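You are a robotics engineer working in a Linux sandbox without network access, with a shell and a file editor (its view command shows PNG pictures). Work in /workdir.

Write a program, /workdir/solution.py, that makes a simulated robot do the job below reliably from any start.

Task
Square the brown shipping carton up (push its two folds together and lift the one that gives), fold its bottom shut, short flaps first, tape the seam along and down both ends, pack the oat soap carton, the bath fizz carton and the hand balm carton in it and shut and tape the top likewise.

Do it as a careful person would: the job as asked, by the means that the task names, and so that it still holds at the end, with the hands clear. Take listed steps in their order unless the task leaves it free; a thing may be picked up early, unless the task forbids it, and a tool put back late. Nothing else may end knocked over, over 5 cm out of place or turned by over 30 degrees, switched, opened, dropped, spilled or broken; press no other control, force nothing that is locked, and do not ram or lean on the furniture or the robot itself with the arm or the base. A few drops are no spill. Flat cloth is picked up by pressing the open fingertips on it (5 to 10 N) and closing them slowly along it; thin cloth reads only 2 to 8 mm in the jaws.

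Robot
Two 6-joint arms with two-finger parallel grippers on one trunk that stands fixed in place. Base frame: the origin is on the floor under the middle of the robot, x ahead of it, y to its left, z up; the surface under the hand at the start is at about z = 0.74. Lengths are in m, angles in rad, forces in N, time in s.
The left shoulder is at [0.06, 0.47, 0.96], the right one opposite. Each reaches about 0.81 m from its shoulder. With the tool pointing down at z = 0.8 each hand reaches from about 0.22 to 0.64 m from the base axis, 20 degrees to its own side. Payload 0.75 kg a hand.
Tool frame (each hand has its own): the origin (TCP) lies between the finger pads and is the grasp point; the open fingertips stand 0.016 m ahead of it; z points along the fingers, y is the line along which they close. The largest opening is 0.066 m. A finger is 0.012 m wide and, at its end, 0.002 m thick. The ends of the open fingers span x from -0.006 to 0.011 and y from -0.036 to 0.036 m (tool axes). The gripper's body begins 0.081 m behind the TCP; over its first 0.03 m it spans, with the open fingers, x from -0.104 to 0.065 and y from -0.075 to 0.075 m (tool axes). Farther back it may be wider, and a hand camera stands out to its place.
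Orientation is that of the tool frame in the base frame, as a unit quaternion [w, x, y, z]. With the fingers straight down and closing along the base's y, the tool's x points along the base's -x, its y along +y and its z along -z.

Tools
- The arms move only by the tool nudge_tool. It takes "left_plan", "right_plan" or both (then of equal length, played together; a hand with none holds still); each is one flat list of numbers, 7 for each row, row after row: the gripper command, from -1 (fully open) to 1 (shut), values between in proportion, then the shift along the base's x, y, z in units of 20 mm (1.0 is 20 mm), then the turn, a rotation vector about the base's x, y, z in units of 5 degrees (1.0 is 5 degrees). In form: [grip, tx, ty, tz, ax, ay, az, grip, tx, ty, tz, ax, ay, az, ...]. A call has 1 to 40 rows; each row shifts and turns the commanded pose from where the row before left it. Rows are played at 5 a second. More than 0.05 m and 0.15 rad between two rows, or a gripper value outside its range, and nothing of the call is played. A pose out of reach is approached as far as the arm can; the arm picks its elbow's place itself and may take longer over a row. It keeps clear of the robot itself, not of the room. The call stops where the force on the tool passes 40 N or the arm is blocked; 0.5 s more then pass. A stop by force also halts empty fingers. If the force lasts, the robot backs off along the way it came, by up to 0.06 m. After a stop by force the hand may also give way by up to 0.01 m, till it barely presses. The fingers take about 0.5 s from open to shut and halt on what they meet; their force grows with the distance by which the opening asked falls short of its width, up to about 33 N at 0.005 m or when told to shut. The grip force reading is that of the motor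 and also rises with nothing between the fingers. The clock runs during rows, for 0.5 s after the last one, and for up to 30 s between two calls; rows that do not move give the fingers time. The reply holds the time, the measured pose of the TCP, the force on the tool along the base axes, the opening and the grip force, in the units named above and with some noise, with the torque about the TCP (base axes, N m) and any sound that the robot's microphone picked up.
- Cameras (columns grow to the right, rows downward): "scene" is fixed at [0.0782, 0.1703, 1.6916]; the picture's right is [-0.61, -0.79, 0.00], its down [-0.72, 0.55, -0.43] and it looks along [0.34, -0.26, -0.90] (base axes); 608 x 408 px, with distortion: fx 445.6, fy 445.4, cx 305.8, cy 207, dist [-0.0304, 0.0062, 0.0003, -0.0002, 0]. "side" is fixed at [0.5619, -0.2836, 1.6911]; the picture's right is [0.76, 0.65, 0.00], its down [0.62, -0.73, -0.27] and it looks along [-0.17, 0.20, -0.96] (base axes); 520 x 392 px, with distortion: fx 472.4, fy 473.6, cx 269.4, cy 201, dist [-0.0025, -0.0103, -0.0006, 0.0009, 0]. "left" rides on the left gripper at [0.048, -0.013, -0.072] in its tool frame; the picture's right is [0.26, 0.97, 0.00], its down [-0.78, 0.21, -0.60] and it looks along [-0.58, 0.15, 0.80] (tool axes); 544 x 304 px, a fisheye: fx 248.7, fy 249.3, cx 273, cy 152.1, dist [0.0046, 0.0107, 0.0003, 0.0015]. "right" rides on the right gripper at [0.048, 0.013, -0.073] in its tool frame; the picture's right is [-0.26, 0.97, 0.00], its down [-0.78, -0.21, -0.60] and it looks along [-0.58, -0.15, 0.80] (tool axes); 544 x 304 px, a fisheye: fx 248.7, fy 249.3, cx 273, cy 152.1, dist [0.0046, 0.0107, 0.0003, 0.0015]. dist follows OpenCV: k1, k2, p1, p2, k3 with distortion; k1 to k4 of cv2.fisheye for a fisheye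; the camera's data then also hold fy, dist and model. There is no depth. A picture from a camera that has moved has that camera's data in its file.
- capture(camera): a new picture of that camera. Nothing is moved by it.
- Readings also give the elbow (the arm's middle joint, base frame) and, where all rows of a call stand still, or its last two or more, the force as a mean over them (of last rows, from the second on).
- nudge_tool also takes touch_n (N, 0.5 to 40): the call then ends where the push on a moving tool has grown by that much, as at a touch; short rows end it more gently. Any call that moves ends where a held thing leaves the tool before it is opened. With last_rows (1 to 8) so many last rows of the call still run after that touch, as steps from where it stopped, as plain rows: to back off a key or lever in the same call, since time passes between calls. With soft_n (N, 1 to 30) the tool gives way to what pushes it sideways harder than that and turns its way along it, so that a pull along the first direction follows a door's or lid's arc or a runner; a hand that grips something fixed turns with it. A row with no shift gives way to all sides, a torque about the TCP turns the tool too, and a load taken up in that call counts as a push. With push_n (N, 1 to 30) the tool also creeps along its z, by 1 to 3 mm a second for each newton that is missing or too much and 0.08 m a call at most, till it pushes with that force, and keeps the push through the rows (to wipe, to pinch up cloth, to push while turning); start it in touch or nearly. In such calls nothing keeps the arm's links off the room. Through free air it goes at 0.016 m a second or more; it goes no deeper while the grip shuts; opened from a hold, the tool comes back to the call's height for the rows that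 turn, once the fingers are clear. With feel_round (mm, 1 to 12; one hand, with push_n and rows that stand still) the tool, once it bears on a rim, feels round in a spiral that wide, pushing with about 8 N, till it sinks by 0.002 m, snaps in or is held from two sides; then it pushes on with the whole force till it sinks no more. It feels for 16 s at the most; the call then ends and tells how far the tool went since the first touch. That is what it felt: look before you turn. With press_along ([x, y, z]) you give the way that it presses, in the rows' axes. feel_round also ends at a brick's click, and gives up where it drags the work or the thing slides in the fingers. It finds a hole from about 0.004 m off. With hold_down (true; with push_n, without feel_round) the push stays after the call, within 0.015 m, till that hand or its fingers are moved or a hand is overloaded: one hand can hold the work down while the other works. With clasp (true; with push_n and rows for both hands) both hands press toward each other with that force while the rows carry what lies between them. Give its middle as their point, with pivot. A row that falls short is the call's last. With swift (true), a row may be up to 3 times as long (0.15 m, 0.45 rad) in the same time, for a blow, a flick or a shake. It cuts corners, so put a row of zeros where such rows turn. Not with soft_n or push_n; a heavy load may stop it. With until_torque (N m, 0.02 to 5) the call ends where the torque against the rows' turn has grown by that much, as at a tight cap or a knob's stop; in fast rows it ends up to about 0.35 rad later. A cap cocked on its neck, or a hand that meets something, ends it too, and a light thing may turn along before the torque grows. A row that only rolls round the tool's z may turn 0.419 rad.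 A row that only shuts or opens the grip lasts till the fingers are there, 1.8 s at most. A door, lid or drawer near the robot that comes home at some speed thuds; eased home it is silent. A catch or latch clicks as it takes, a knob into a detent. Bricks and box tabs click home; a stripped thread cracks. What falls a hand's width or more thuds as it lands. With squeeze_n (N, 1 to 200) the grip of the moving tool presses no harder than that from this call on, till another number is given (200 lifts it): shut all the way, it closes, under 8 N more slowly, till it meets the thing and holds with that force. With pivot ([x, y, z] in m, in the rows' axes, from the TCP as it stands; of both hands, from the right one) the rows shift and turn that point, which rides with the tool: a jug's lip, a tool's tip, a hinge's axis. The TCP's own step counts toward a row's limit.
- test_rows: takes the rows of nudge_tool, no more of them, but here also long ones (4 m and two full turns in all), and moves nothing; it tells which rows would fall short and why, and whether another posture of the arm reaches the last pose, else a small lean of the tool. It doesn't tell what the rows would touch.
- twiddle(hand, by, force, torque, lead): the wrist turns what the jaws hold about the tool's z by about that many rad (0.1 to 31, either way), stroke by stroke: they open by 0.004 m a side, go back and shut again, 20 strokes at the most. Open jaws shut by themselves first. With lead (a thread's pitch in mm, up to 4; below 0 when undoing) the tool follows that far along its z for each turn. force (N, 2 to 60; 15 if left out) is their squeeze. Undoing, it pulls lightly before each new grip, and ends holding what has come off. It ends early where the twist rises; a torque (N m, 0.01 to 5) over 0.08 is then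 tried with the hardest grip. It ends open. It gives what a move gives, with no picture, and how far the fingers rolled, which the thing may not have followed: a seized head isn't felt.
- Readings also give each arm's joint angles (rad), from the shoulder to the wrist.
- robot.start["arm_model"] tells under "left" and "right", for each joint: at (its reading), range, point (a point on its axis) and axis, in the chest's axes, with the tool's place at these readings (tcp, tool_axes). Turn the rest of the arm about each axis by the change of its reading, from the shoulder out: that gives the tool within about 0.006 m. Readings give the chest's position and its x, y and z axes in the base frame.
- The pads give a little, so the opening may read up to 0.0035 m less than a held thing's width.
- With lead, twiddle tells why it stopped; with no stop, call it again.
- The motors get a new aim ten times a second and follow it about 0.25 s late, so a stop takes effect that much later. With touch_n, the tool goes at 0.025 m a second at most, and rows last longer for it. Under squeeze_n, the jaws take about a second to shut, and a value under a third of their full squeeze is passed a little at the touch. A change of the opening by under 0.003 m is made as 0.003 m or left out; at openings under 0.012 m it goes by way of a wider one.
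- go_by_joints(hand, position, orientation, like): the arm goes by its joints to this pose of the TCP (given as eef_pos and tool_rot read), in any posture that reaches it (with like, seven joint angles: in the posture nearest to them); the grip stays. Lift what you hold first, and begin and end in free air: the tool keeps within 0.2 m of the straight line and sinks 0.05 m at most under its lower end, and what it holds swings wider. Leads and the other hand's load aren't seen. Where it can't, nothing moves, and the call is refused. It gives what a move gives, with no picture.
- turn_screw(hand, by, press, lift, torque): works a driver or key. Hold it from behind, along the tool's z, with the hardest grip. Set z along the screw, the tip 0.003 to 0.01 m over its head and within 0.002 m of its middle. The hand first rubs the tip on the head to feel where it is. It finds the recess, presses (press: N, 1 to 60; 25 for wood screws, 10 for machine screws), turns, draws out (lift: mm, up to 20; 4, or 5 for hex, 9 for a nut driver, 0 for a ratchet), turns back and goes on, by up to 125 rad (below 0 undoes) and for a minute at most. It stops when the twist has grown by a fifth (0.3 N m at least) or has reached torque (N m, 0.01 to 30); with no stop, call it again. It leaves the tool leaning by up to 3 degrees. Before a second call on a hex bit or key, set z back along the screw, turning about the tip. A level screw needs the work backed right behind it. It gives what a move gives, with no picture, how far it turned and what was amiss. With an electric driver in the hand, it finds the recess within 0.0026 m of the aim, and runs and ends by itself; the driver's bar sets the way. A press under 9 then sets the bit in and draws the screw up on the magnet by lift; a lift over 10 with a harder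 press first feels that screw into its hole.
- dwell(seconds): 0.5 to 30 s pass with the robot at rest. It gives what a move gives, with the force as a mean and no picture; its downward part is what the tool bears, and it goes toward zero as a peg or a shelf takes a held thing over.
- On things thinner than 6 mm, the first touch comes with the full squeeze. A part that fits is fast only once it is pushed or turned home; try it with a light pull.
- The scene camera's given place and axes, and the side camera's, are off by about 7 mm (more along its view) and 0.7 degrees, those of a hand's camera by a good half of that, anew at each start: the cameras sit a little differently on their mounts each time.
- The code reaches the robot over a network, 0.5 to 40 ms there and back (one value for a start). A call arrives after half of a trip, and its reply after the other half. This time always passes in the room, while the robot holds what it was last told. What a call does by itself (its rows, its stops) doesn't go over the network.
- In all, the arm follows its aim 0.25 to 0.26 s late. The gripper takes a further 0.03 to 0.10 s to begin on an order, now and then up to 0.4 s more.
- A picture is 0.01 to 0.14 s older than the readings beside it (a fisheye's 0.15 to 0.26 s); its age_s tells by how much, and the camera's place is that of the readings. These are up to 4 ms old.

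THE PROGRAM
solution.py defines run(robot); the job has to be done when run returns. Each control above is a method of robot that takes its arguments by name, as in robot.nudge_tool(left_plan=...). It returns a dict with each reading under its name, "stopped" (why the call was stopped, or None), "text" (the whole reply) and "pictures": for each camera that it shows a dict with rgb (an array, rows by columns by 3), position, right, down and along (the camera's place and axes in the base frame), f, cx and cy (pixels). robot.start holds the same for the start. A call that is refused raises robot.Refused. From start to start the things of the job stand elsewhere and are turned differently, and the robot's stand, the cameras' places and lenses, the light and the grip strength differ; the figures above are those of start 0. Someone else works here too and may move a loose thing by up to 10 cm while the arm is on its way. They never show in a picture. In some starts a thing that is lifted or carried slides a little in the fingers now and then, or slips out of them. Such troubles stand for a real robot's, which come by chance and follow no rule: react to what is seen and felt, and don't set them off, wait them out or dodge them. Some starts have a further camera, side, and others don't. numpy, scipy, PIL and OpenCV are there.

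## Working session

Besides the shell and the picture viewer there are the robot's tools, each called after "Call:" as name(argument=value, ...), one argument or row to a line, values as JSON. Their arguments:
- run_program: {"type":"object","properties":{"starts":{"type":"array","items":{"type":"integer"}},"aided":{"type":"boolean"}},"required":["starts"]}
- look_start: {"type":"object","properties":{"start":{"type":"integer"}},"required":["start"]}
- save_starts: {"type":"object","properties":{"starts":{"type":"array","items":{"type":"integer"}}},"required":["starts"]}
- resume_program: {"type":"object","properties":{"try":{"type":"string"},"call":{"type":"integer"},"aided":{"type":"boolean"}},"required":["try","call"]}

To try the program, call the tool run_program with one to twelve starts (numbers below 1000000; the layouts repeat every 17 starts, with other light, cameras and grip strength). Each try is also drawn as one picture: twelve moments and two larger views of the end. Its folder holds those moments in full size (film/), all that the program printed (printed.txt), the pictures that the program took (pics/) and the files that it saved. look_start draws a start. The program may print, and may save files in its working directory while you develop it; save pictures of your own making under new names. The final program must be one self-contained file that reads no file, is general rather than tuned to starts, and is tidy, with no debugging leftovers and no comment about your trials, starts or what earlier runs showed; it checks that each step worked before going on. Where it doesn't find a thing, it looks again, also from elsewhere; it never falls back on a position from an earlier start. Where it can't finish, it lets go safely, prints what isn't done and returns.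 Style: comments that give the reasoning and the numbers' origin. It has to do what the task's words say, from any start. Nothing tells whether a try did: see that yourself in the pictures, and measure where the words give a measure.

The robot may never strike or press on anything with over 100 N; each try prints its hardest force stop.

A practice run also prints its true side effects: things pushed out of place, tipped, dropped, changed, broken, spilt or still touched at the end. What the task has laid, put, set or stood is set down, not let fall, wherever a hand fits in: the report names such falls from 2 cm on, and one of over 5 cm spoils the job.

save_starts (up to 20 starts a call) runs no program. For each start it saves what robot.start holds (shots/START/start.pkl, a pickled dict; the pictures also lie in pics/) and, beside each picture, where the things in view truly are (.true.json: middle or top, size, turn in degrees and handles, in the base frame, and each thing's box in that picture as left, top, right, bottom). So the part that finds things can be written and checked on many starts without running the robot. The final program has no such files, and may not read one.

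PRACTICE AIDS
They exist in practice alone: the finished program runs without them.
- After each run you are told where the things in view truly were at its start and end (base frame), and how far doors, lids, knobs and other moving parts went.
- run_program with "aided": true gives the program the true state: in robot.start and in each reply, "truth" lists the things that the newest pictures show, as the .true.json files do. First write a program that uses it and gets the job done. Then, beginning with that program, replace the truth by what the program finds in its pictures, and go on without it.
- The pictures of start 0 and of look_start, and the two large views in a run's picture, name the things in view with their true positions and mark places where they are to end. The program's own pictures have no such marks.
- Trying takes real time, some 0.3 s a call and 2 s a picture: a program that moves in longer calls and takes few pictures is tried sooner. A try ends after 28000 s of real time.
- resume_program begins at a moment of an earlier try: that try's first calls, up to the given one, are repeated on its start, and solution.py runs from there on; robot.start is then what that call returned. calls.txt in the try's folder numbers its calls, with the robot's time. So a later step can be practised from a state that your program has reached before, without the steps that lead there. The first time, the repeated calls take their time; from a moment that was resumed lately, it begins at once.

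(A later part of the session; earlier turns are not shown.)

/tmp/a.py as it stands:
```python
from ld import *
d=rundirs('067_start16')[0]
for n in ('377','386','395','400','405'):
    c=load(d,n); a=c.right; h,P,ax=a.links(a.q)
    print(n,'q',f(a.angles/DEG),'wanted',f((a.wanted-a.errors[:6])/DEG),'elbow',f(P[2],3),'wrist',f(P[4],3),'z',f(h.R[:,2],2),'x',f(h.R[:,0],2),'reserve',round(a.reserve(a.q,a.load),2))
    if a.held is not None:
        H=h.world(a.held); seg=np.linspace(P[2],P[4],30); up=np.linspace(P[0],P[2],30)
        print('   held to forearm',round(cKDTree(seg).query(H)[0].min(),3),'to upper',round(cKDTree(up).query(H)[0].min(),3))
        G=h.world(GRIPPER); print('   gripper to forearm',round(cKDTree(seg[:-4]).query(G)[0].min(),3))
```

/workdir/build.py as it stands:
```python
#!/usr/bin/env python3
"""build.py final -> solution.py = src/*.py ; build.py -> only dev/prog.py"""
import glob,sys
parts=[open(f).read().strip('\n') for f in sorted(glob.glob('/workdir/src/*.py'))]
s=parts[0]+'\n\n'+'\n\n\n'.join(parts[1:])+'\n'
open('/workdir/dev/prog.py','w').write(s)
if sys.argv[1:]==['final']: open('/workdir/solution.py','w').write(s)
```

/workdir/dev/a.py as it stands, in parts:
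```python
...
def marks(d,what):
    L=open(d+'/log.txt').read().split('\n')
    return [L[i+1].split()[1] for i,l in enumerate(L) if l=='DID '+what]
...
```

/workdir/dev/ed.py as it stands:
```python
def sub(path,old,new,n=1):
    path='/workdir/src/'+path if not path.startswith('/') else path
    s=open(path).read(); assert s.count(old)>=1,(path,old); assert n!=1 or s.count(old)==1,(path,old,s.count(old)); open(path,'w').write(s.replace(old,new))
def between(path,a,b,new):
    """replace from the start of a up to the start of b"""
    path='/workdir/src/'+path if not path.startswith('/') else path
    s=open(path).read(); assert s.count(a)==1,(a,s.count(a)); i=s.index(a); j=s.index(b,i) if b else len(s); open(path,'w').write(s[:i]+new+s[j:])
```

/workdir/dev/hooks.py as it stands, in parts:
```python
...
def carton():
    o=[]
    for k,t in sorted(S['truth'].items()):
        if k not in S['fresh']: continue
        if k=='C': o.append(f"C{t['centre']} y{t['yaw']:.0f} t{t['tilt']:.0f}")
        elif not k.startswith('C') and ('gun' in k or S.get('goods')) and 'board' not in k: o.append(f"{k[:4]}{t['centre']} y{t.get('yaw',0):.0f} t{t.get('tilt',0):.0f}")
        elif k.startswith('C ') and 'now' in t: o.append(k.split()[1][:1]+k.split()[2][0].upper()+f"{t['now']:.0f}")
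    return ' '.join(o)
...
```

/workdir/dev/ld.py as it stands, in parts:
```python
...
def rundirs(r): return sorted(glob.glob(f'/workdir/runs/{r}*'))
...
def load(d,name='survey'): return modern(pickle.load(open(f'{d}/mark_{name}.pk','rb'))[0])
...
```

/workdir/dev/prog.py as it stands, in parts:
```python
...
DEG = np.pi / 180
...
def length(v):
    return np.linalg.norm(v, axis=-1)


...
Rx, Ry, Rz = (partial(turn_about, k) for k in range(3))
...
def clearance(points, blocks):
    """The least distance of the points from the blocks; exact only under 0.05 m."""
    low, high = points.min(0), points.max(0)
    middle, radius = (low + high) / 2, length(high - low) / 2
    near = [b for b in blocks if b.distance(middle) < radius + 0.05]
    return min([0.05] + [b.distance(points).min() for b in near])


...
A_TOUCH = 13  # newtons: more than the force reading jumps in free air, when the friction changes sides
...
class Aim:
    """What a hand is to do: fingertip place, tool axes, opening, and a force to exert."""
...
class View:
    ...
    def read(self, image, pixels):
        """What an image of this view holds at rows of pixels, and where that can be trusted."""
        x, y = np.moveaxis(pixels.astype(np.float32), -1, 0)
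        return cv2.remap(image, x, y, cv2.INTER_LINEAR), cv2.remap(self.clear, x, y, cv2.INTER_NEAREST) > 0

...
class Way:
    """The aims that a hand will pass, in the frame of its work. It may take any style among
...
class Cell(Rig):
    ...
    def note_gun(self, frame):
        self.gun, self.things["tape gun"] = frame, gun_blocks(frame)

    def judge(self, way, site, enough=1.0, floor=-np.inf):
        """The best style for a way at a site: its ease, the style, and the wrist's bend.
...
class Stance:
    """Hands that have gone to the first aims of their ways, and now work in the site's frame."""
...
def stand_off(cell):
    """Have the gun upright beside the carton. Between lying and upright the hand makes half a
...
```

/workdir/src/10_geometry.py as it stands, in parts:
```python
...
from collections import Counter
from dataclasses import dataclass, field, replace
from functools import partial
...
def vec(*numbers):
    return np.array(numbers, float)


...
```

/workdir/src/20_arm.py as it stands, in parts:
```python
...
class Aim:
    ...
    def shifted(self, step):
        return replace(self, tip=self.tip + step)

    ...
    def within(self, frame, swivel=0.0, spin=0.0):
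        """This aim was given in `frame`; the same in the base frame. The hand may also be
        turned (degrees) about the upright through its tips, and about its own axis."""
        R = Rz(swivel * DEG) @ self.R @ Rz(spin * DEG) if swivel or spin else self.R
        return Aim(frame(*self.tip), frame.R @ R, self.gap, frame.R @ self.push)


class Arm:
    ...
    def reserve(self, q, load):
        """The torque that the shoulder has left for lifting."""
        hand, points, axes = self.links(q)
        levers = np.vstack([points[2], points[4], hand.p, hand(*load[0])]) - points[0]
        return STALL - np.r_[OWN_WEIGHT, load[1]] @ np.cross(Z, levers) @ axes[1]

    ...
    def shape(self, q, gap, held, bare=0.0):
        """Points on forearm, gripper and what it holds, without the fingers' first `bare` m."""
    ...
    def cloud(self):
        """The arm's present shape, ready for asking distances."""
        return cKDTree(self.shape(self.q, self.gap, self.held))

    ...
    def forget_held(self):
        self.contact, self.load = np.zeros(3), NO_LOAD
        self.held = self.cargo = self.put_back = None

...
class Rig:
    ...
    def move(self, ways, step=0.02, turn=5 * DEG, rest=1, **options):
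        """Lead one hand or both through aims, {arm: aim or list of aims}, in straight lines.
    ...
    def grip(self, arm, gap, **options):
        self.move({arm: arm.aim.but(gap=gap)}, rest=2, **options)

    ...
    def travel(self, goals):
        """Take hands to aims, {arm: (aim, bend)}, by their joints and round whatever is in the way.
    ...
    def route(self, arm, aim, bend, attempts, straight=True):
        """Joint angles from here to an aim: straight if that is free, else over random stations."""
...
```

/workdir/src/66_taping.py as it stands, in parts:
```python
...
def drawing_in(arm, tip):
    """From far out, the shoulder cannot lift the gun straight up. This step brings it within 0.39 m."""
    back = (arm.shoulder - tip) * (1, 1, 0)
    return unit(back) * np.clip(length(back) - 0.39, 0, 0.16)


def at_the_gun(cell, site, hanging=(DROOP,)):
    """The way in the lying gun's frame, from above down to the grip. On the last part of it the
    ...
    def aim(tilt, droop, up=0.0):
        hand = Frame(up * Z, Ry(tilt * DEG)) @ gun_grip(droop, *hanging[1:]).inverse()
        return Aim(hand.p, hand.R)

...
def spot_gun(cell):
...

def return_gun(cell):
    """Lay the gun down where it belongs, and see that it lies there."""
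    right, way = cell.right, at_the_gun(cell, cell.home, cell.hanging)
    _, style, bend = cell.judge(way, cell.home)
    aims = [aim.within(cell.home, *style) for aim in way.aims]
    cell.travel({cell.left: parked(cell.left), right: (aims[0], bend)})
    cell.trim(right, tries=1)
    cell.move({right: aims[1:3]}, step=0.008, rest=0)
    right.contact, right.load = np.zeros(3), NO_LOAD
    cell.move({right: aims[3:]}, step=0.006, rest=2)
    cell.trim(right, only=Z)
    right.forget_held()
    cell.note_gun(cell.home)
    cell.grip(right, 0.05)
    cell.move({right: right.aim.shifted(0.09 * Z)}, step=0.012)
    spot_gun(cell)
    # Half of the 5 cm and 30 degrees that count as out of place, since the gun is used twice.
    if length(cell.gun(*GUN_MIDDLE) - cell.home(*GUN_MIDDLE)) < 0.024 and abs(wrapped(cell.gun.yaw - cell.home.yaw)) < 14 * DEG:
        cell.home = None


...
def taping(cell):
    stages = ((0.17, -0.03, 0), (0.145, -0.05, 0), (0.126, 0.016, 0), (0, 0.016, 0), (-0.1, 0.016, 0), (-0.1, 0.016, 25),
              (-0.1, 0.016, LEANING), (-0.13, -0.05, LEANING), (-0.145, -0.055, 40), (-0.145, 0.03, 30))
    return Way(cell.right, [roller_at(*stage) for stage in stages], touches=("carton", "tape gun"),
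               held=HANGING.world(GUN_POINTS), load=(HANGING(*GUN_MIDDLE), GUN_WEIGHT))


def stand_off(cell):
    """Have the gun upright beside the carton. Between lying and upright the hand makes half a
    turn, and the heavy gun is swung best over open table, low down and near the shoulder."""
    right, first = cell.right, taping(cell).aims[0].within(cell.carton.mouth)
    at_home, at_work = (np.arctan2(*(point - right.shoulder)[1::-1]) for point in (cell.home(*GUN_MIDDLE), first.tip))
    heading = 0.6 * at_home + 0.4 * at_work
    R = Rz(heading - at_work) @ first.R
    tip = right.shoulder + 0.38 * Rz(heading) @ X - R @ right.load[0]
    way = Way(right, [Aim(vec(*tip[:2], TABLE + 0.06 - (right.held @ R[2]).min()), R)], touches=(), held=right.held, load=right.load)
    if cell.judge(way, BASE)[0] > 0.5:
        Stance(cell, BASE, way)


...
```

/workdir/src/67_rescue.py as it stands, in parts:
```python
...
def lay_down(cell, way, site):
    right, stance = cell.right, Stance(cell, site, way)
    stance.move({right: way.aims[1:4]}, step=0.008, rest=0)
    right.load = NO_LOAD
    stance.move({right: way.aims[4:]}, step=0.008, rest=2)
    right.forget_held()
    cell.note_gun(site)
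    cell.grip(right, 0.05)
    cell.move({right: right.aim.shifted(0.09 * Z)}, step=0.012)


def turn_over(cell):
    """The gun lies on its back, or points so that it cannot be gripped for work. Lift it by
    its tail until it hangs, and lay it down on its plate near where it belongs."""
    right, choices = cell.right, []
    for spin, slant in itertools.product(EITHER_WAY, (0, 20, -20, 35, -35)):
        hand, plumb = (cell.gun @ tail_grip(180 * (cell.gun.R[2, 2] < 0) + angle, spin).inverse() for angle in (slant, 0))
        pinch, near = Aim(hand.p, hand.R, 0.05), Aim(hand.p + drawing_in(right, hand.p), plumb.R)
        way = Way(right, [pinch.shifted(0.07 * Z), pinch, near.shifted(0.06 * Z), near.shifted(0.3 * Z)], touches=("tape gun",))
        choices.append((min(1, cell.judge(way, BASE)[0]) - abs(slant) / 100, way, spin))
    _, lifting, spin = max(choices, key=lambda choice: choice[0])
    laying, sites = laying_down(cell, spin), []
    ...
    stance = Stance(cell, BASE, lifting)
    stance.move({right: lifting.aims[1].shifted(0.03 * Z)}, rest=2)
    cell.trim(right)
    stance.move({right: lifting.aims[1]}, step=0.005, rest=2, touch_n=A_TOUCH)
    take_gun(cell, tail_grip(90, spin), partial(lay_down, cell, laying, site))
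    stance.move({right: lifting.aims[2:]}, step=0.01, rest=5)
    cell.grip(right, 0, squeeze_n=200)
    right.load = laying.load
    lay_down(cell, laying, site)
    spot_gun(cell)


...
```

```bash
cd /workdir/dev && cat > b.py <<'EOF'
exec(open('/workdir/dev/a.py').read().split('for d in rundirs')[0])
def follow(s,arm,route,gap):
    if arm.name=='right' and len(route)>2:
        a,b=route[0],route[-1]; o=[]
        for q in np.linspace(a,b,9):
            P=arm.shape(q,0,arm.held); m=[(clearance(P,B)/.025,n[:4]) for n,B in s.things.items()]+[(s.left.cloud().query(P)[0].min()/.045,'left'),(arm.reserve(q,arm.load)/.5,'res')]
            o.append('%.1f%s'%min(m))
        print(' '.join(o),f(a/DEG),f(b/DEG))
Rig.follow=follow
for r in '118','119','127':
    d=rundirs('092_start'+r)[0]
    for m in marks(d,'fetch_gun')[-2:]:
        c=load(d,m); stand_off(c)
EOF
python3 b.py
```

```text
2.0bath 0.8leaf -0.8leaf 0.6leaf 2.0bath 1.0cart 2.0bath 2.0bath 2.0bath [-23 3 119 12 38 151] [-11 -10 122 43 47 -73]
2.0bath 1.5leaf -0.7leaf 0.2leaf 2.0bath 1.5cart 2.0bath 2.0bath 2.0bath [-24 3 119 11 38 152] [-10 -11 123 41 43 -68]
2.0bath 2.0bath 2.0bath 2.0bath 1.4cart 0.4cart 1.5cart 2.0bath 2.0bath [-8 -2 123 12 39 152] [-0 -14 125 39 42 -63]
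2.0boar 2.0boar 2.0boar 2.0boar -0.0cart -0.1cart 0.7cart 1.8cart 2.0boar [-7 -1 123 11 39 154] [-1 -15 125 37 42 -60]
2.0bath 2.0bath 2.0bath 2.0bath 1.4cart 0.5cart 1.5cart 2.0bath 2.0bath [-15 4 117 19 45 127] [-3 -14 125 40 43 -65]
2.0boar 2.0boar 2.0boar 2.0boar 0.5cart 0.4cart 1.2cart 2.0boar 2.0boar [-15 4 117 18 44 130] [-3 -13 124 39 42 -63]
```

```bash
cd /workdir/dev && cat > c.py <<'EOF'
from ed import *
sub('66_taping.py','This step brings it within 0.39 m.','This step brings it within 0.34 m.')
sub('66_taping.py','length(back) - 0.39','length(back) - 0.34')
sub('66_taping.py','''    heading = 0.6 * at_home + 0.4 * at_work
''','''    heading = min(at_home, -8 * DEG)  # nearer to the carton, the gun's nose would graze it
''')
sub('66_taping.py','0.38 * Rz(heading)','0.37 * Rz(heading)')
EOF
python3 c.py; ../build.py; cat > b.py <<'EOF'
exec(open('/workdir/dev/a.py').read().split('for d in rundirs')[0])
for d in rundirs('092')+rundirs('083'):
    for m in marks(d,'run_tape')[-1:]:
        c=load(d,m); print(d[-3:],c.carton.posture[:3],end=''); stand_off(c)
        way=at_the_gun(c,c.home,c.hanging); e,style,bend=c.judge(way,c.home); c.travel({c.right:(way.aims[0].within(c.home,*style),bend)}); print(f' e{e:.1f}',end='')
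        stand_off(c); Stance(c,c.carton.mouth,taping(c)); print()
EOF
python3 b.py
```

```text
118 bot   | n5 x181-426 y-566 low60-289   | n3 x399-477 y-570 low58-235 e1.6   | n3 x395-470 y-566 low58-172   | n2 x417-527 y-282 low60-135
119 upr   | n3 x236-437 y-521 low60-240   | n2 x407-479 y-464 low53-78 e1.6   | n2 x407-479 y-521 low53-78   | n2 x426-562 y-270 low60-72
121 upr   | n3 x204-430 y-631 low60-275   | n2 x364-393 y-620 low52-79 e1.1   | n2 x364-393 y-631 low52-79   | n2 x393-568 y-281 low60-73
123 upr   | n3 x218-433 y-588 low60-264   | n2 x393-448 y-592 low53-82 e2.7   | n2 x393-448 y-588 low53-82   | n2 x411-556 y-276 low60-72
124 upr   | n4 x194-426 y-546 low60-186   | n2 x415-522 y-549 low55-88 e1.6   | n2 x415-522 y-546 low55-88   | n2 x422-560 y-276 low60-73
127 upr   | n4 x212-443 y-521 low60-250   | n2 x406-466 y-474 low53-79 e3.0   | n2 x406-466 y-521 low53-79   | n2 x426-563 y-269 low60-73
129 upr   | n4 x186-442 y-544 low60-293   | n2 x402-457 y-534 low53-80 e3.2   | n2 x402-457 y-544 low53-80   | n2 x423-557 y-278 low60-72
102 upr   | n4 x214-441 y-521 low60-306   | n2 x403-480 y-469 low52-77 e1.1   | n2 x403-480 y-521 low52-77   | n2 x426-569 y-268 low60-73
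103 upr   | n4 x177-426 y-577 low60-275   | n2 x396-454 y-575 low53-80 e2.4   | n2 x396-454 y-577 low53-80   | n2 x414-568 y-272 low60-74
104 bot   | n6 x197-400 y-634 low60-308   | n2 x363-392 y-618 low52-78 e1.1   | n2 x363-392 y-634 low52-78   | n2 x392-523 y-287 low60-137
105 upr   | n4 x221-434 y-553 low60-236   | n2 x405-474 y-549 low54-80 e2.1   | n2 x405-474 y-553 low54-80   | n2 x420-567 y-272 low60-74
109 upr   | n4 x206-443 y-585 low60-259   | n2 x395-446 y-583 low53-80 e3.2   | n2 x395-446 y-585 low53-80   | n2 x412-572 y-263 low60-75
110 upr   | n5 x198-434 y-521 low60-264   | n2 x406-463 y-471 low54-78 e3.2   | n2 x406-463 y-521 low54-78   | n2 x426-567 y-277 low60-73
111 upr   | n4 x234-441 y-559 low60-286   | n2 x398-462 y-564 low53-80 e1.6   | n2 x398-462 y-559 low53-80   | n2 x419-552 y-268 low60-73
115 upr   | n5 x261-426 y-521 low60-265   | n2 x406-472 y-524 low53-78 e1.0   | n2 x406-472 y-521 low53-78   | n2 x426-564 y-269 low60-75
116 upr   | n5 x186-435 y-571 low60-432   | n2 x395-441 y-558 low53-80 e2.9   | n2 x395-441 y-571 low53-80   | n2 x416-559 y-277 low60-72
117 bot   | n4 x169-426 y-595 low60-323   | n3 x408-473 y-603 low58-256 e1.3   | n3 x394-468 y-595 low58-173   | n2 x408-527 y-231 low60-130
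```

```bash
cd /workdir/dev && cat > c.py <<'EOF'
from ed import *
between('66_taping.py','''    at_home, at_work =''','''    way = Way(right, [Aim(vec(*tip''','''    heading = -10 * DEG  # from the shoulder; any nearer to the carton, the gun's nose would graze it
    R = Rz(heading - np.arctan2(*(first.tip - right.shoulder)[1::-1])) @ first.R
    tip = right.shoulder + 0.37 * Rz(heading) @ X - R @ right.load[0]
''')
sub('66_taping.py','''def return_gun(cell):
''','''def leave_gun(cell, site):
    """Let go of the gun, which is some 10 mm over the table. It may have slid in the fingers,
    so the way down ends at the touch."""
    right = cell.right
    with suppress(Trouble):
        cell.move({right: right.aim.shifted(-0.014 * Z)}, step=0.0015, touch_n=A_TOUCH)
    right.forget_held()
    cell.note_gun(site)
    cell.grip(right, 0.05)
    cell.move({right: right.aim.shifted(0.09 * Z)}, step=0.012)
    spot_gun(cell)


def return_gun(cell):
''')
between('66_taping.py','''    cell.move({right: aims[3:]}, step=0.006, rest=2)''','''    # Half of the 5 cm''','''    cell.move({right: [*aims[3:-1], aims[-1].shifted(0.01 * Z)]}, step=0.006, rest=2)
    leave_gun(cell, cell.home)
''')
between('67_rescue.py','''    stance.move({right: way.aims[4:]}, step=0.008, rest=2)
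    right.forget_held()''','''

def turn_over''','''    stance.move({right: [*way.aims[4:-1], way.aims[-1].shifted(0.01 * Z)]}, step=0.008, rest=2)
    leave_gun(cell, site)
''')
sub('67_rescue.py','''    lay_down(cell, laying, site)
    spot_gun(cell)
''','''    lay_down(cell, laying, site)
''')
sub('10_geometry.py','from dataclasses','from contextlib import suppress\nfrom dataclasses')
EOF
python3 c.py; ../build.py; cd ..; awk '/^#369 /,/^#516 /' runs/092_start129/log.txt | grep "find\|PRINT\|STEP" | cut -c1-135; echo; awk '/^#756 /,/^#790 /' runs/092_start118/log.txt | grep "find\|PRINT\|STEP" | cut -c1-135;
```

```text
PRINT The tape does not cover the seam and both ends.
   find bottom up n2 (0.06,) found 0.59 at [352 -160] -33.1 off [1 -1] -0.2 truth [2 -5] -1.1 h-0.8 skew 0.2 flaps [87 89 91 90] 0.2s
   find bottom up n2 (0.06,) found 0.54 at [346 -158] -33.4 off [-6 -2] -0.3 truth [-0 -3] -0.4 h0.6 skew 2.6 flaps [90 90 90 90] 0.2s
   find bottom up n4 (0.12,) found 0.53 at [346 -158] -33.8 off [-6 -2] -0.6 truth [-1 -3] -0.8 h-0.0 skew 1.8 flaps [90 90 90 90] 0.3s
   find bottom up n6 (0.2,) found 0.52 at [346 -159] -33.9 off [-6 -2] -0.7 truth [-1 -3] -0.9 h0.3 skew 1.7 flaps [90 90 90 90] 0.5s
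PRINT Trouble while closing its bottom: cannot find the carton
STEP closing its bottom recover wall 779s
   find bottom up n4 (0.12,) found 0.51 at [349 -160] -33.2 off [-2 -2] -0.1 truth [3 -3] -0.2 h-1.1 skew 3.8 flaps [90 90 90 90] 0.3s
   find bottom up n4 (0.12,) found 0.35 at [347 -161] -34.0 off [-3 -3] -0.8 truth [2 -4] -1.0 h1.7 skew 1.1 flaps [0 0 0 0] 0.4s
   find bottom up n4 (0.12,) found 0.42 at [348 -160] -33.4 off [-3 -2] -0.2 truth [2 -3] -0.4 h3.1 skew 1.5 flaps [61 54 0 0] 0.5s
   find bottom up n4 (0.12,) found 0.43 at [348 -160] -33.6 off [-3 -2] -0.4 truth [2 -3] -0.6 h3.2 skew 1.3 flaps [85 84 0 0] 0.5s
   find bottom up n4 (0.12,) found 0.52 at [348 -160] -33.5 off [-3 -2] -0.4 truth [2 -3] -0.5 h1.6 skew 1.4 flaps [89 83 23 32] 0.5s
   find bottom up n4 (0.12,) found 0.55 at [348 -160] -33.5 off [-3 -2] -0.3 truth [2 -3] -0.5 h2.7 skew 1.4 flaps [93 84 52 67] 0.4s
   find bottom up n4 (0.12,) found 0.57 at [347 -160] -33.4 off [-4 -2] -0.3 truth [2 -3] -0.4 h2.6 skew 1.6 flaps [93 94 75 67] 0.4s
   find bottom up n4 (0.12,) found 0.51 at [349 -160] -33.2 off [-2 -2] -0.1 truth [3 -3] -0.2 h-1.1 skew 3.8 flaps [90 90 90 90] 0.3s
STEP closing its bottom close wall 799s
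   find bottom up n2 (0.06,) found 0.41 at [346 -166] -33.9 off [2 -5] -0.8 truth [4 -4] -0.9 h2.5 skew 1.3 flaps [91 87 90 89] 0.2s
   find bottom up n4 (0.12,) found 0.43 at [346 -166] -34.0 off [2 -5] -0.8 truth [4 -4] -1.0 h2.9 skew 0.8 flaps [95 90 90 89] 0.4s
   find bottom up n6 (0.2,) found 0.43 at [346 -166] -34.2 off [2 -5] -1.1 truth [4 -4] -1.2 h2.5 skew -0.2 flaps [94 94 89 88] 0.6s
PRINT Trouble while closing its bottom: cannot find the carton
STEP closing its bottom recover wall 868s
   find bottom up n4 (0.12,) found 0.59 at [346 -164] -33.4 off [1 -3] -0.2 truth [2 -4] -0.4 h1.2 skew 1.2 flaps [90 89 101 105] 0.4s
   find bottom up n4 (0.12,) found 0.38 at [347 -162] -32.1 off [1 -1] 1.0 truth [2 -2] 0.9 h3.6 skew 1.6 flaps [0 0 0 0] 0.4s
   find bottom up n4 (0.12,) found 0.43 at [345 -163] -33.3 off [-0 -3] -0.1 truth [1 -4] -0.3 h4.9 skew 1.7 flaps [70 54 0 0] 0.5s
   find bottom up n4 (0.12,) found 0.44 at [345 -163] -33.2 off [-1 -3] -0.1 truth [1 -4] -0.2 h5.4 skew 1.9 flaps [86 88 0 0] 0.5s
   find bottom up n4 (0.12,) found 0.51 at [346 -164] -33.5 off [1 -3] -0.4 truth [2 -4] -0.5 h1.1 skew 1.2 flaps [89 86 20 32] 0.5s
   find bottom up n4 (0.12,) found 0.57 at [346 -164] -33.3 off [1 -3] -0.2 truth [2 -4] -0.3 h1.2 skew 1.3 flaps [88 86 57 41] 0.5s
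   find bottom up n4 (0.12,) found 0.59 at [346 -164] -33.4 off [1 -3] -0.2 truth [2 -4] -0.4 h1.2 skew 1.2 flaps [90 89 101 105] 0.4s
   find bottom up n4 (0.12,) found 0.67 at [345 -164] -32.9 off [1 -4] 0.2 truth [2 -4] 0.1 h-0.4 skew 1.7 flaps [90 90 90 90] 0.3s
STEP closing its bottom close wall 889s
PRINT The tape does not cover the seam and both ends.

PRINT The tape does not cover the seam and both ends.
   find bottom up n2 (0.06,) found 0.53 at [361 -176] -29.1 off [-0 -2] -0.1 truth [2 2] -0.1 h4.5 skew -1.5 flaps [95 80 112 109] 0.3s
   find bottom up n4 (0.12,) found 0.52 at [361 -176] -29.2 off [0 -1] -0.2 truth [3 2] -0.2 h3.3 skew -1.2 flaps [94 70 96 96] 0.6s
   find bottom up n6 (0.2,) found 0.51 at [362 -176] -29.2 off [0 -1] -0.2 truth [3 2] -0.2 h2.4 skew -0.9 flaps [94 70 112 107] 1.0s
PRINT Trouble while closing its bottom: cannot find the carton
STEP closing its bottom recover wall 1351s
```

```bash
cd /workdir && wc -l src/* && cat solution.py | head -20 && cat src/55_cell.py
```

```text
    10 src/05_head.py
   142 src/10_geometry.py
   466 src/20_arm.py
   170 src/30_camera.py
   182 src/40_vision.py
   228 src/50_things.py
   225 src/55_cell.py
   134 src/60_moving.py
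   147 src/62_squaring.py
   115 src/64_flaps.py
   251 src/66_taping.py
   131 src/67_rescue.py
   218 src/68_packing.py
   103 src/80_job.py
  2522 total
import sys; sys.path.insert(0,'/workdir/dev')
from hooks import *
def gun(cell):
    peek(cell,'right'); t=S['truth'].get('red tape gun'); return np.r_[t['centre'],t['yaw'],t['tilt']]
def test(cell):
    recover(cell)
    R=cell.right; cell.park(cell.left)
    for slant,spin,gap,force,step in ((12,0,0.03,8,-0.05),(12,0,0.03,12,-0.06),(28,0,0.03,10,0.04),(28,0,.03,10,-0.04),(44,-90,0,10,0.04),(44,-90,0,10,-0.04),(44,0,0.03,10,0.04),(44,0,0.03,10,-0.04)):
        spot_gun(cell)
        mid=cell.gun(*ROLL); out=unit((mid-R.shoulder)*(1,1,0)); h=np.arctan2(out[1],out[0])/DEG
        p=vec(*(mid-0.015*out)[:2],TABLE+0.0555)
        touch=Aim(p,slanted(h,slant,spin),gap); pushing=touch.but(push=-force*Z)
        way=Way(R,[touch.shifted(0.06*Z),touch,touch.shifted(step*out)],spins=EITHER_WAY,touches=('tape gun','leaflet'))
        log('ease',cell.judge(way,BASE))
        try:
            st=Stance(cell,BASE,way); a=gun(cell)
            st.move({R:touch.shifted(0.015*Z)},rest=2); cell.trim(R)
            st.move({R:[touch,pushing]},step=0.005,rest=2); cell.bear(R,Z,tries=1); t0=R.tip
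            st.move({R:pushing.shifted(step*out)},step=0.006,rest=2); t1=R.tip; b=gun(cell)
            st.move({R:[touch.shifted(step*out),touch.shifted(step*out+0.06*Z)]},step=0.01)
# ======================================================================================
# Knowing where the things are, and choosing where to work
# ======================================================================================

@dataclass(frozen=True)
class Way:
    """The aims that a hand will pass, in the frame of its work. It may take any style among
    the `swivels` and `spins` (see `Aim.within`), and come close to the things it `touches`."""

    arm: Arm
    aims: list
    swivels: tuple = (0,)
    spins: tuple = (0,)
    touches: tuple = ("carton",)
    held: np.ndarray = None  # what it will then carry, as in `Arm`
    load: tuple = NO_LOAD


@dataclass(frozen=True)
class Needs:
    """What a step needs of the carton's site: ways for the hands, and room for `swept` points.
    The search for a site begins at the `usual` one, which follows from the arms' reach."""

    ways: list
    swept: np.ndarray
    usual: Frame = None


class Cell(Rig):
    """The rig, together with what it knows of the things."""

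    def __init__(self, robot):
        super().__init__(robot)
        self.carton = self.gun = None
        self.home = None     # where the gun belongs, from when it is picked up until it is back
        self.hanging = None  # how the gun sits in the right hand (see `gun_grip`)
        self.strips = Counter()  # how many strips of tape were begun, by the carton's posture
        self.sealed, self.packed = [], []  # the postures in which tape was seen to hold; the goods inside

    def note_carton(self, carton):
        self.carton, self.things["carton"] = carton, carton.blocks()

    def note_gun(self, frame):
        self.gun, self.things["tape gun"] = frame, gun_blocks(frame)

    def judge(self, way, site, enough=1.0, floor=-np.inf):
        """The best style for a way at a site: its ease, the style, and the wrist's bend.

        An ease of 1 means 10 degrees short of every joint's end, 15 mm clear of all things, and
        0.8 N m to spare. The search ends at `enough`, and spends no time on what is under `floor`.
        """
        arm, blocks, best = way.arm, self.blocks(*way.touches), (floor, None, None)
        for style in itertools.product(way.swivels, way.spins):
            aims = [aim.within(site, *style) for aim in way.aims]
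            room, bend = arm.best_bend(aims)
            ease = room / (10 * DEG)
            for aim in aims:
                if ease > best[0]:
                    q = arm.solve(aim.tip, aim.R, bend)
                    ease = min(ease, clearance(arm.shape(q, aim.gap, way.held, bare=0.03), blocks) / 0.015,
                               arm.reserve(q, way.load) / 0.8 if way.load[1] else ease)
            if ease > best[0]:
                best = ease, style, bend
            if ease >= enough:
                break
        return best

    def ease(self, needs, site, floor=-np.inf):
        """The least ease among the ways and the swept room of `needs`, up to 1."""
        least = min(1, clearance(site.world(needs.swept), self.blocks("table", "carton")) / 0.015)
        for way in needs.ways:
            if least > floor:
                least = min(least, self.judge(way, site, least, floor)[0])
        return least

    def look(self, arm, target, distance=0.34, unlike=(), side=Z, cone=1.2):
        """A picture of `target` from a free place near the hand, but away from earlier views.

        The place lies toward `side`, give or take `cone` as much sideways. A hand that holds
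        something down stays where it is.
        """
        if arm.busy:
            return [View(self, arm)]

        def cost(aim):
            eye = Frame(aim.tip, aim.R)(*MOUNT[arm.name].p)
            novelty = min([0.15] + [length(eye - view.eye.p) for view in unlike])
            return np.abs(arm.solve(aim.tip, aim.R) - arm.q) @ SWING - 8 * novelty

        neighbour = self.other(arm).cloud()
        gap = WIDEST if arm.held is None else arm.aim.gap
        aims = [looking(arm, target + distance * unit(side + cone * self.random.uniform(-1, 1, 3) * (1, 1, 0)), target,
                        self.random.uniform(-100, 100)).but(gap=gap) for _ in range(400)]
        for aim in sorted(aims, key=cost):
            q = arm.solve(aim.tip, aim.R)
            if arm.comfortable(q):
                points, sight = arm.shape(q, gap, arm.held), np.linspace(aim.tip, target, 8)
                if clearance(points, self.blocks()) > 0.04 and neighbour.query([*points, *sight])[0].min() > 0.05:
                    route = self.route(arm, aim, 1, attempts=40)
                    if route:
                        self.follow(arm, route, gap)
                        return [View(self, arm)]
        return []


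def identify(cell, views, points):
    """Find every thing in the calibrated views, and level the calibration on their heights."""
    carton, found, height = find_carton(views, Carton(on_table(0.4, -0.15, -90 * DEG)), 0.22, 66 * DEG)
    goods = {name: find_good(views, name, vec(0.45, 0.1), 0.4, TABLE + BOARD[2]) for name in GOODS}
    gun = find_gun(views, vec(0.45, -0.5), 0.4)
    missing = [name for name, thing in {"flat carton": found > 0.55, "tape gun": gun, **goods}.items() if not thing]
    if missing:
        raise Trouble("cannot find the " + " and the ".join(missing))
    level = np.mean([height, gun.p[2] - TABLE - GUN_HEIGHT]
                    + [good.frame.p[2] - good.half[2] - TABLE - BOARD[2] for good in goods.values()])
    for arm in cell.arms:
        arm.errors[14] -= level
        arm.aim = arm.aim.shifted(-level * Z)
    for view in views:
        view.place()
    cell.note_carton(carton)
    cell.note_gun(on_table(*gun.p[:2], gun.yaw, GUN_HEIGHT))
    cell.things.update({name: [good] for name, good in goods.items()})
    cell.things["board"] = [find_board(views, goods.values())]
    cell.things["leaflet"] = [find_leaflet(points - level * Z, cell.random)]


def take_stock(cell):
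    """Calibrate the arms and find the things; what is missed is looked for from other places."""
    # Until they are found: room for low things anywhere, and for tall ones at the back.
    cell.things["unknown"] = [Block((0.15, -0.8, 0.7), (1, 0.6, 0.86)), Block((0.55, -0.6, 0.7), (1, 0.2, 1.01))]
    cell.park(*cell.arms)
    views = survey(cell, scatter=0.03 if cell.left.errors.any() else 0.0)
    identify(cell, views, calibrate(cell, views))
    del cell.things["unknown"]


def bottom_confirmed(cell, carton, views):
    """Whether tape shows where this carton would have its bottom. If need be, views of its ends are added."""
    for arm in cell.arms:
        if tape_seen(views, carton.bottom).sum() < 3:
            views += cell.look(arm, carton.bottom(arm.side * END, 0, -0.02), 0.28, views, carton.frame.R @ vec(arm.side, 0, 1), 0.5)
    return tape_seen(views, carton.bottom).sum() >= 3


def locate(cell, *expected):
    """Find the carton, in one of the expected states, with both hands' cameras from ever more places."""
    # Once the bottom is shut, the outlines do not tell it from the top; its tape does.
    views, by_tape = [], cell.sealed and len({state.posture for state in expected}) > 1
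    for reach in 0.06, 0.12, 0.2:
        for arm in cell.arms:
            views += cell.look(arm, expected[0].outline().mean(0), unlike=views)
        if len(views) > 2 or len(expected) == 1:
            for carton, found, _ in sorted((find_carton(views, state, reach) for state in expected), key=lambda result: -result[1]):
                if found > 0.55 and (not by_tape or bottom_confirmed(cell, carton, views)):
                    return cell.note_carton(carton)
    raise Trouble("cannot find the carton")


def apart(first, second):
    """About how far a carton's ends move between two frames."""
    return length(first.p - second.p) + HALF_LENGTH * abs(wrapped(first.yaw - second.yaw))


def between(first, second, part):
    return on_table(*(first.p + part * (second.p - first.p))[:2], first.yaw + part * wrapped(second.yaw - first.yaw))


class Stance:
    """Hands that have gone to the first aims of their ways, and now work in the site's frame."""

    def __init__(self, cell, site, *ways):
        self.cell, self.site, self.styles, self.swept, goals = cell, site, {}, [], {}
        for way in ways:
            ease, style, bend = cell.judge(way, site, enough=1.2)
            if ease <= 0:
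                raise Trouble("the hands have no room there")
            aims = [aim.within(site, *style) for aim in way.aims]
            self.styles[way.arm], goals[way.arm] = style, (aims[0], bend)
            self.swept += [way.arm.shape(way.arm.solve(aim.tip, aim.R, bend), aim.gap, way.held) for aim in aims]
        cell.travel({**self.hindrances(), **goals})

    def hindrances(self):
        """Where to send a free hand that has no part in the work but is in its way."""
        return {arm: parked(arm) for arm in self.cell.arms if arm not in self.styles and not arm.busy
                and arm.cloud().query(np.vstack(self.swept), distance_upper_bound=0.06)[0].min() < 0.05}

    def move(self, ways, **options):
        return self.cell.move({arm: [aim.within(self.site, *self.styles[arm]) for aim in listed(way)]
                               for arm, way in ways.items()}, **options)

    def tip(self, arm):
        return self.site.local(arm.tip)


def stand_by(cell, *ways):
    """Take a stance at the carton and look once more: someone may have moved it meanwhile.

    From so near, the views can confirm its place, but are too narrow to find a new one.
    """
    stance = Stance(cell, cell.carton.frame, *ways)
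    views = [View(cell, arm) for arm in stance.styles if arm.held is None]
    views = views or cell.look(cell.left, cell.carton.outline().mean(0), 0.38)
    cell.travel(stance.hindrances())
    carton, found, *_ = fit_carton(views, cell.carton, 0.003)
    if found > 0.42 and apart(stance.site, carton.frame) < 0.007:
        if len(views) > 1:
            cell.note_carton(carton)
            stance.site = carton.frame
        return stance
    locate(cell, cell.carton)
    if apart(stance.site, cell.carton.frame) > 0.015:
        raise Trouble("the carton was not where it had been seen")
    return Stance(cell, cell.carton.frame, *ways)


def still_there(view, frame, shape, name):
    """A thing's frame, refined by a last view from near by; trouble if it has been moved."""
    def frame_at(*numbers):
        return frame @ Frame(vec(*numbers[:3]), Rz(numbers[3]))

    numbers, found, _ = fit(lambda *n: frame_at(*n).world(shape), np.zeros(4), (0.003, 0.003, 0.001, DEG), tones([view]), (12, 8, 5, 3))
    if found < 0.4 or length(numbers[:3]) > 0.007:
        raise Trouble(f"the {name} was not where it had been seen")
    return frame_at(*numbers)
```

```bash
cd /workdir && cat src/80_job.py
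```

```text
# ======================================================================================
# The job
# ======================================================================================

def close(cell):
    """Fold and tape the upper end; or, if its flaps stay down by themselves, inspect the tape."""
    if cell.carton.flaps.min() > LEVEL and tape_holds(cell):
        return cell.sealed.append(cell.carton.posture)
    bring(cell, closing_needs(cell))
    if cell.carton.flaps[:2].min() < LEVEL and cell.carton.flaps[2:].max() < 15 * DEG:
        tuck(cell)
    fold(cell)
    fetch_gun(cell)
    stand_off(cell)
    run_tape(cell)
    stand_off(cell)
    return_gun(cell)
    locate(cell, cell.carton.but(taped=True))


def steps_left(cell):
    """What is still to do, judged by what was last seen: pairs of a description and a step."""
    carton = cell.carton
    early = carton is None or carton.posture in ("flat", "lying")
    steps = (("finding the things", take_stock, carton is None),
             ("getting the fallen tape gun back", rescue_gun, gun_astray(cell)),
             ("squaring the carton up", square, early and (not carton or carton.posture == "flat" or abs(carton.skew) > 8 * DEG)),
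             ("standing it on its top", roll, early),
             ("closing its bottom", close, "bottom up" not in cell.sealed),
             ("turning it over", roll, early or carton.posture != "upright"),
             *((f"packing the {name}", partial(pack, name=name), name not in cell.packed) for name in GOODS),
             ("closing its top", close, "upright" not in cell.sealed),
             ("putting the tape gun back", tidy_gun, cell.home is not None))
    return [(what, step) for what, step, due in steps if due]


def back_off(cell):
    """Take all force off, draw both hands back and up, and put back what they hold."""
    ways = {}
    for arm in cell.arms:
        arm.bias = np.zeros(6)
        pinching = arm.held is None and arm.gap > arm.aim.gap + 0.003
        here = Aim(arm.tip, arm.frame.R, min(WIDEST, arm.gap + 0.015) if pinching else arm.aim.gap)
        out = np.zeros(3)
        if cell.carton:
            # A hand at a wall's outside leaves it sideways first; any other goes straight up.
            point = cell.carton.frame.local(arm.frame(*arm.contact))
            out = cell.carton.frame.R @ (np.sign(point) * (np.abs(point) > (HALF_LENGTH - 0.004, HALF_WIDTH - 0.004, np.inf)))
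        ways[arm] = [here, here.shifted(0.02 * out + 0.005 * Z),
                     here.shifted(0.02 * out + np.clip(TABLE + 0.24 - arm.frame(*arm.contact)[2], 0.005, 0.2) * Z)]
    cell.move(ways, step=0.01)
    for arm in cell.arms:
        if arm.put_back:
            arm.put_back()


def possible_states(cell):
    """What the carton may look like after a step that went wrong."""
    carton, frame, skew = cell.carton, cell.carton.frame, cell.carton.skew
    if carton.posture in ("flat", "lying"):
        return [carton, Carton(frame), Carton(frame, "bottom up", skew=skew),
                *(Carton(frame, "lying", skew=angle * DEG) for angle in (5, 20, 35, 50, 65))]
    if cell.sealed and carton.posture != "upright":
        return shut_postures(frame)
    flaps = (0, 0, 0, 0), (60, 60, 0, 0), (90, 90, 0, 0), (90, 90, 25, 25), (90, 90, 53, 53)  # let go, long flaps rise to 53
    states = [carton, *(Carton(frame, carton.posture, DEG * vec(*angles), skew) for angles in flaps)]
    if carton.flaps[2:].min() > 70 * DEG:  # the long flaps were down, so tape may hold them
        states += [Carton(frame, carton.posture, SHUT, skew, taped) for taped in (False, True)]
    return states


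def recover(cell):
    back_off(cell)
    if cell.carton:
        locate(cell, *possible_states(cell))
    if cell.home:
        spot_gun(cell)


def attempt(what, step, cell):
    """Whether a step went through. A fit to pictures that show too little ends in a ValueError."""
    try:
        step(cell)
    except (Trouble, ValueError) as trouble:
        print(f"Trouble while {what}: {trouble}")
        return False
    return True


def run(robot):
    cell, rounds, in_order = Cell(robot), Counter(), True
    # After trouble, the next round goes to finding out how things stand.
    while steps_left(cell) and max(rounds.values(), default=0) < 14:
        what, step = steps_left(cell)[0]
        rounds[what] += 1
        in_order = attempt(what, step if in_order else recover, cell)
    for _ in range(3):
        in_order = in_order or attempt("letting go", back_off, cell)
        in_order = in_order and attempt("clearing the hands", lambda cell: cell.park(*cell.arms), cell)
        if in_order:
            break
    undone = [what for what, _ in steps_left(cell)]
    print("Not done: " + "; ".join(undone) if undone else "The carton is packed and taped shut.")
```

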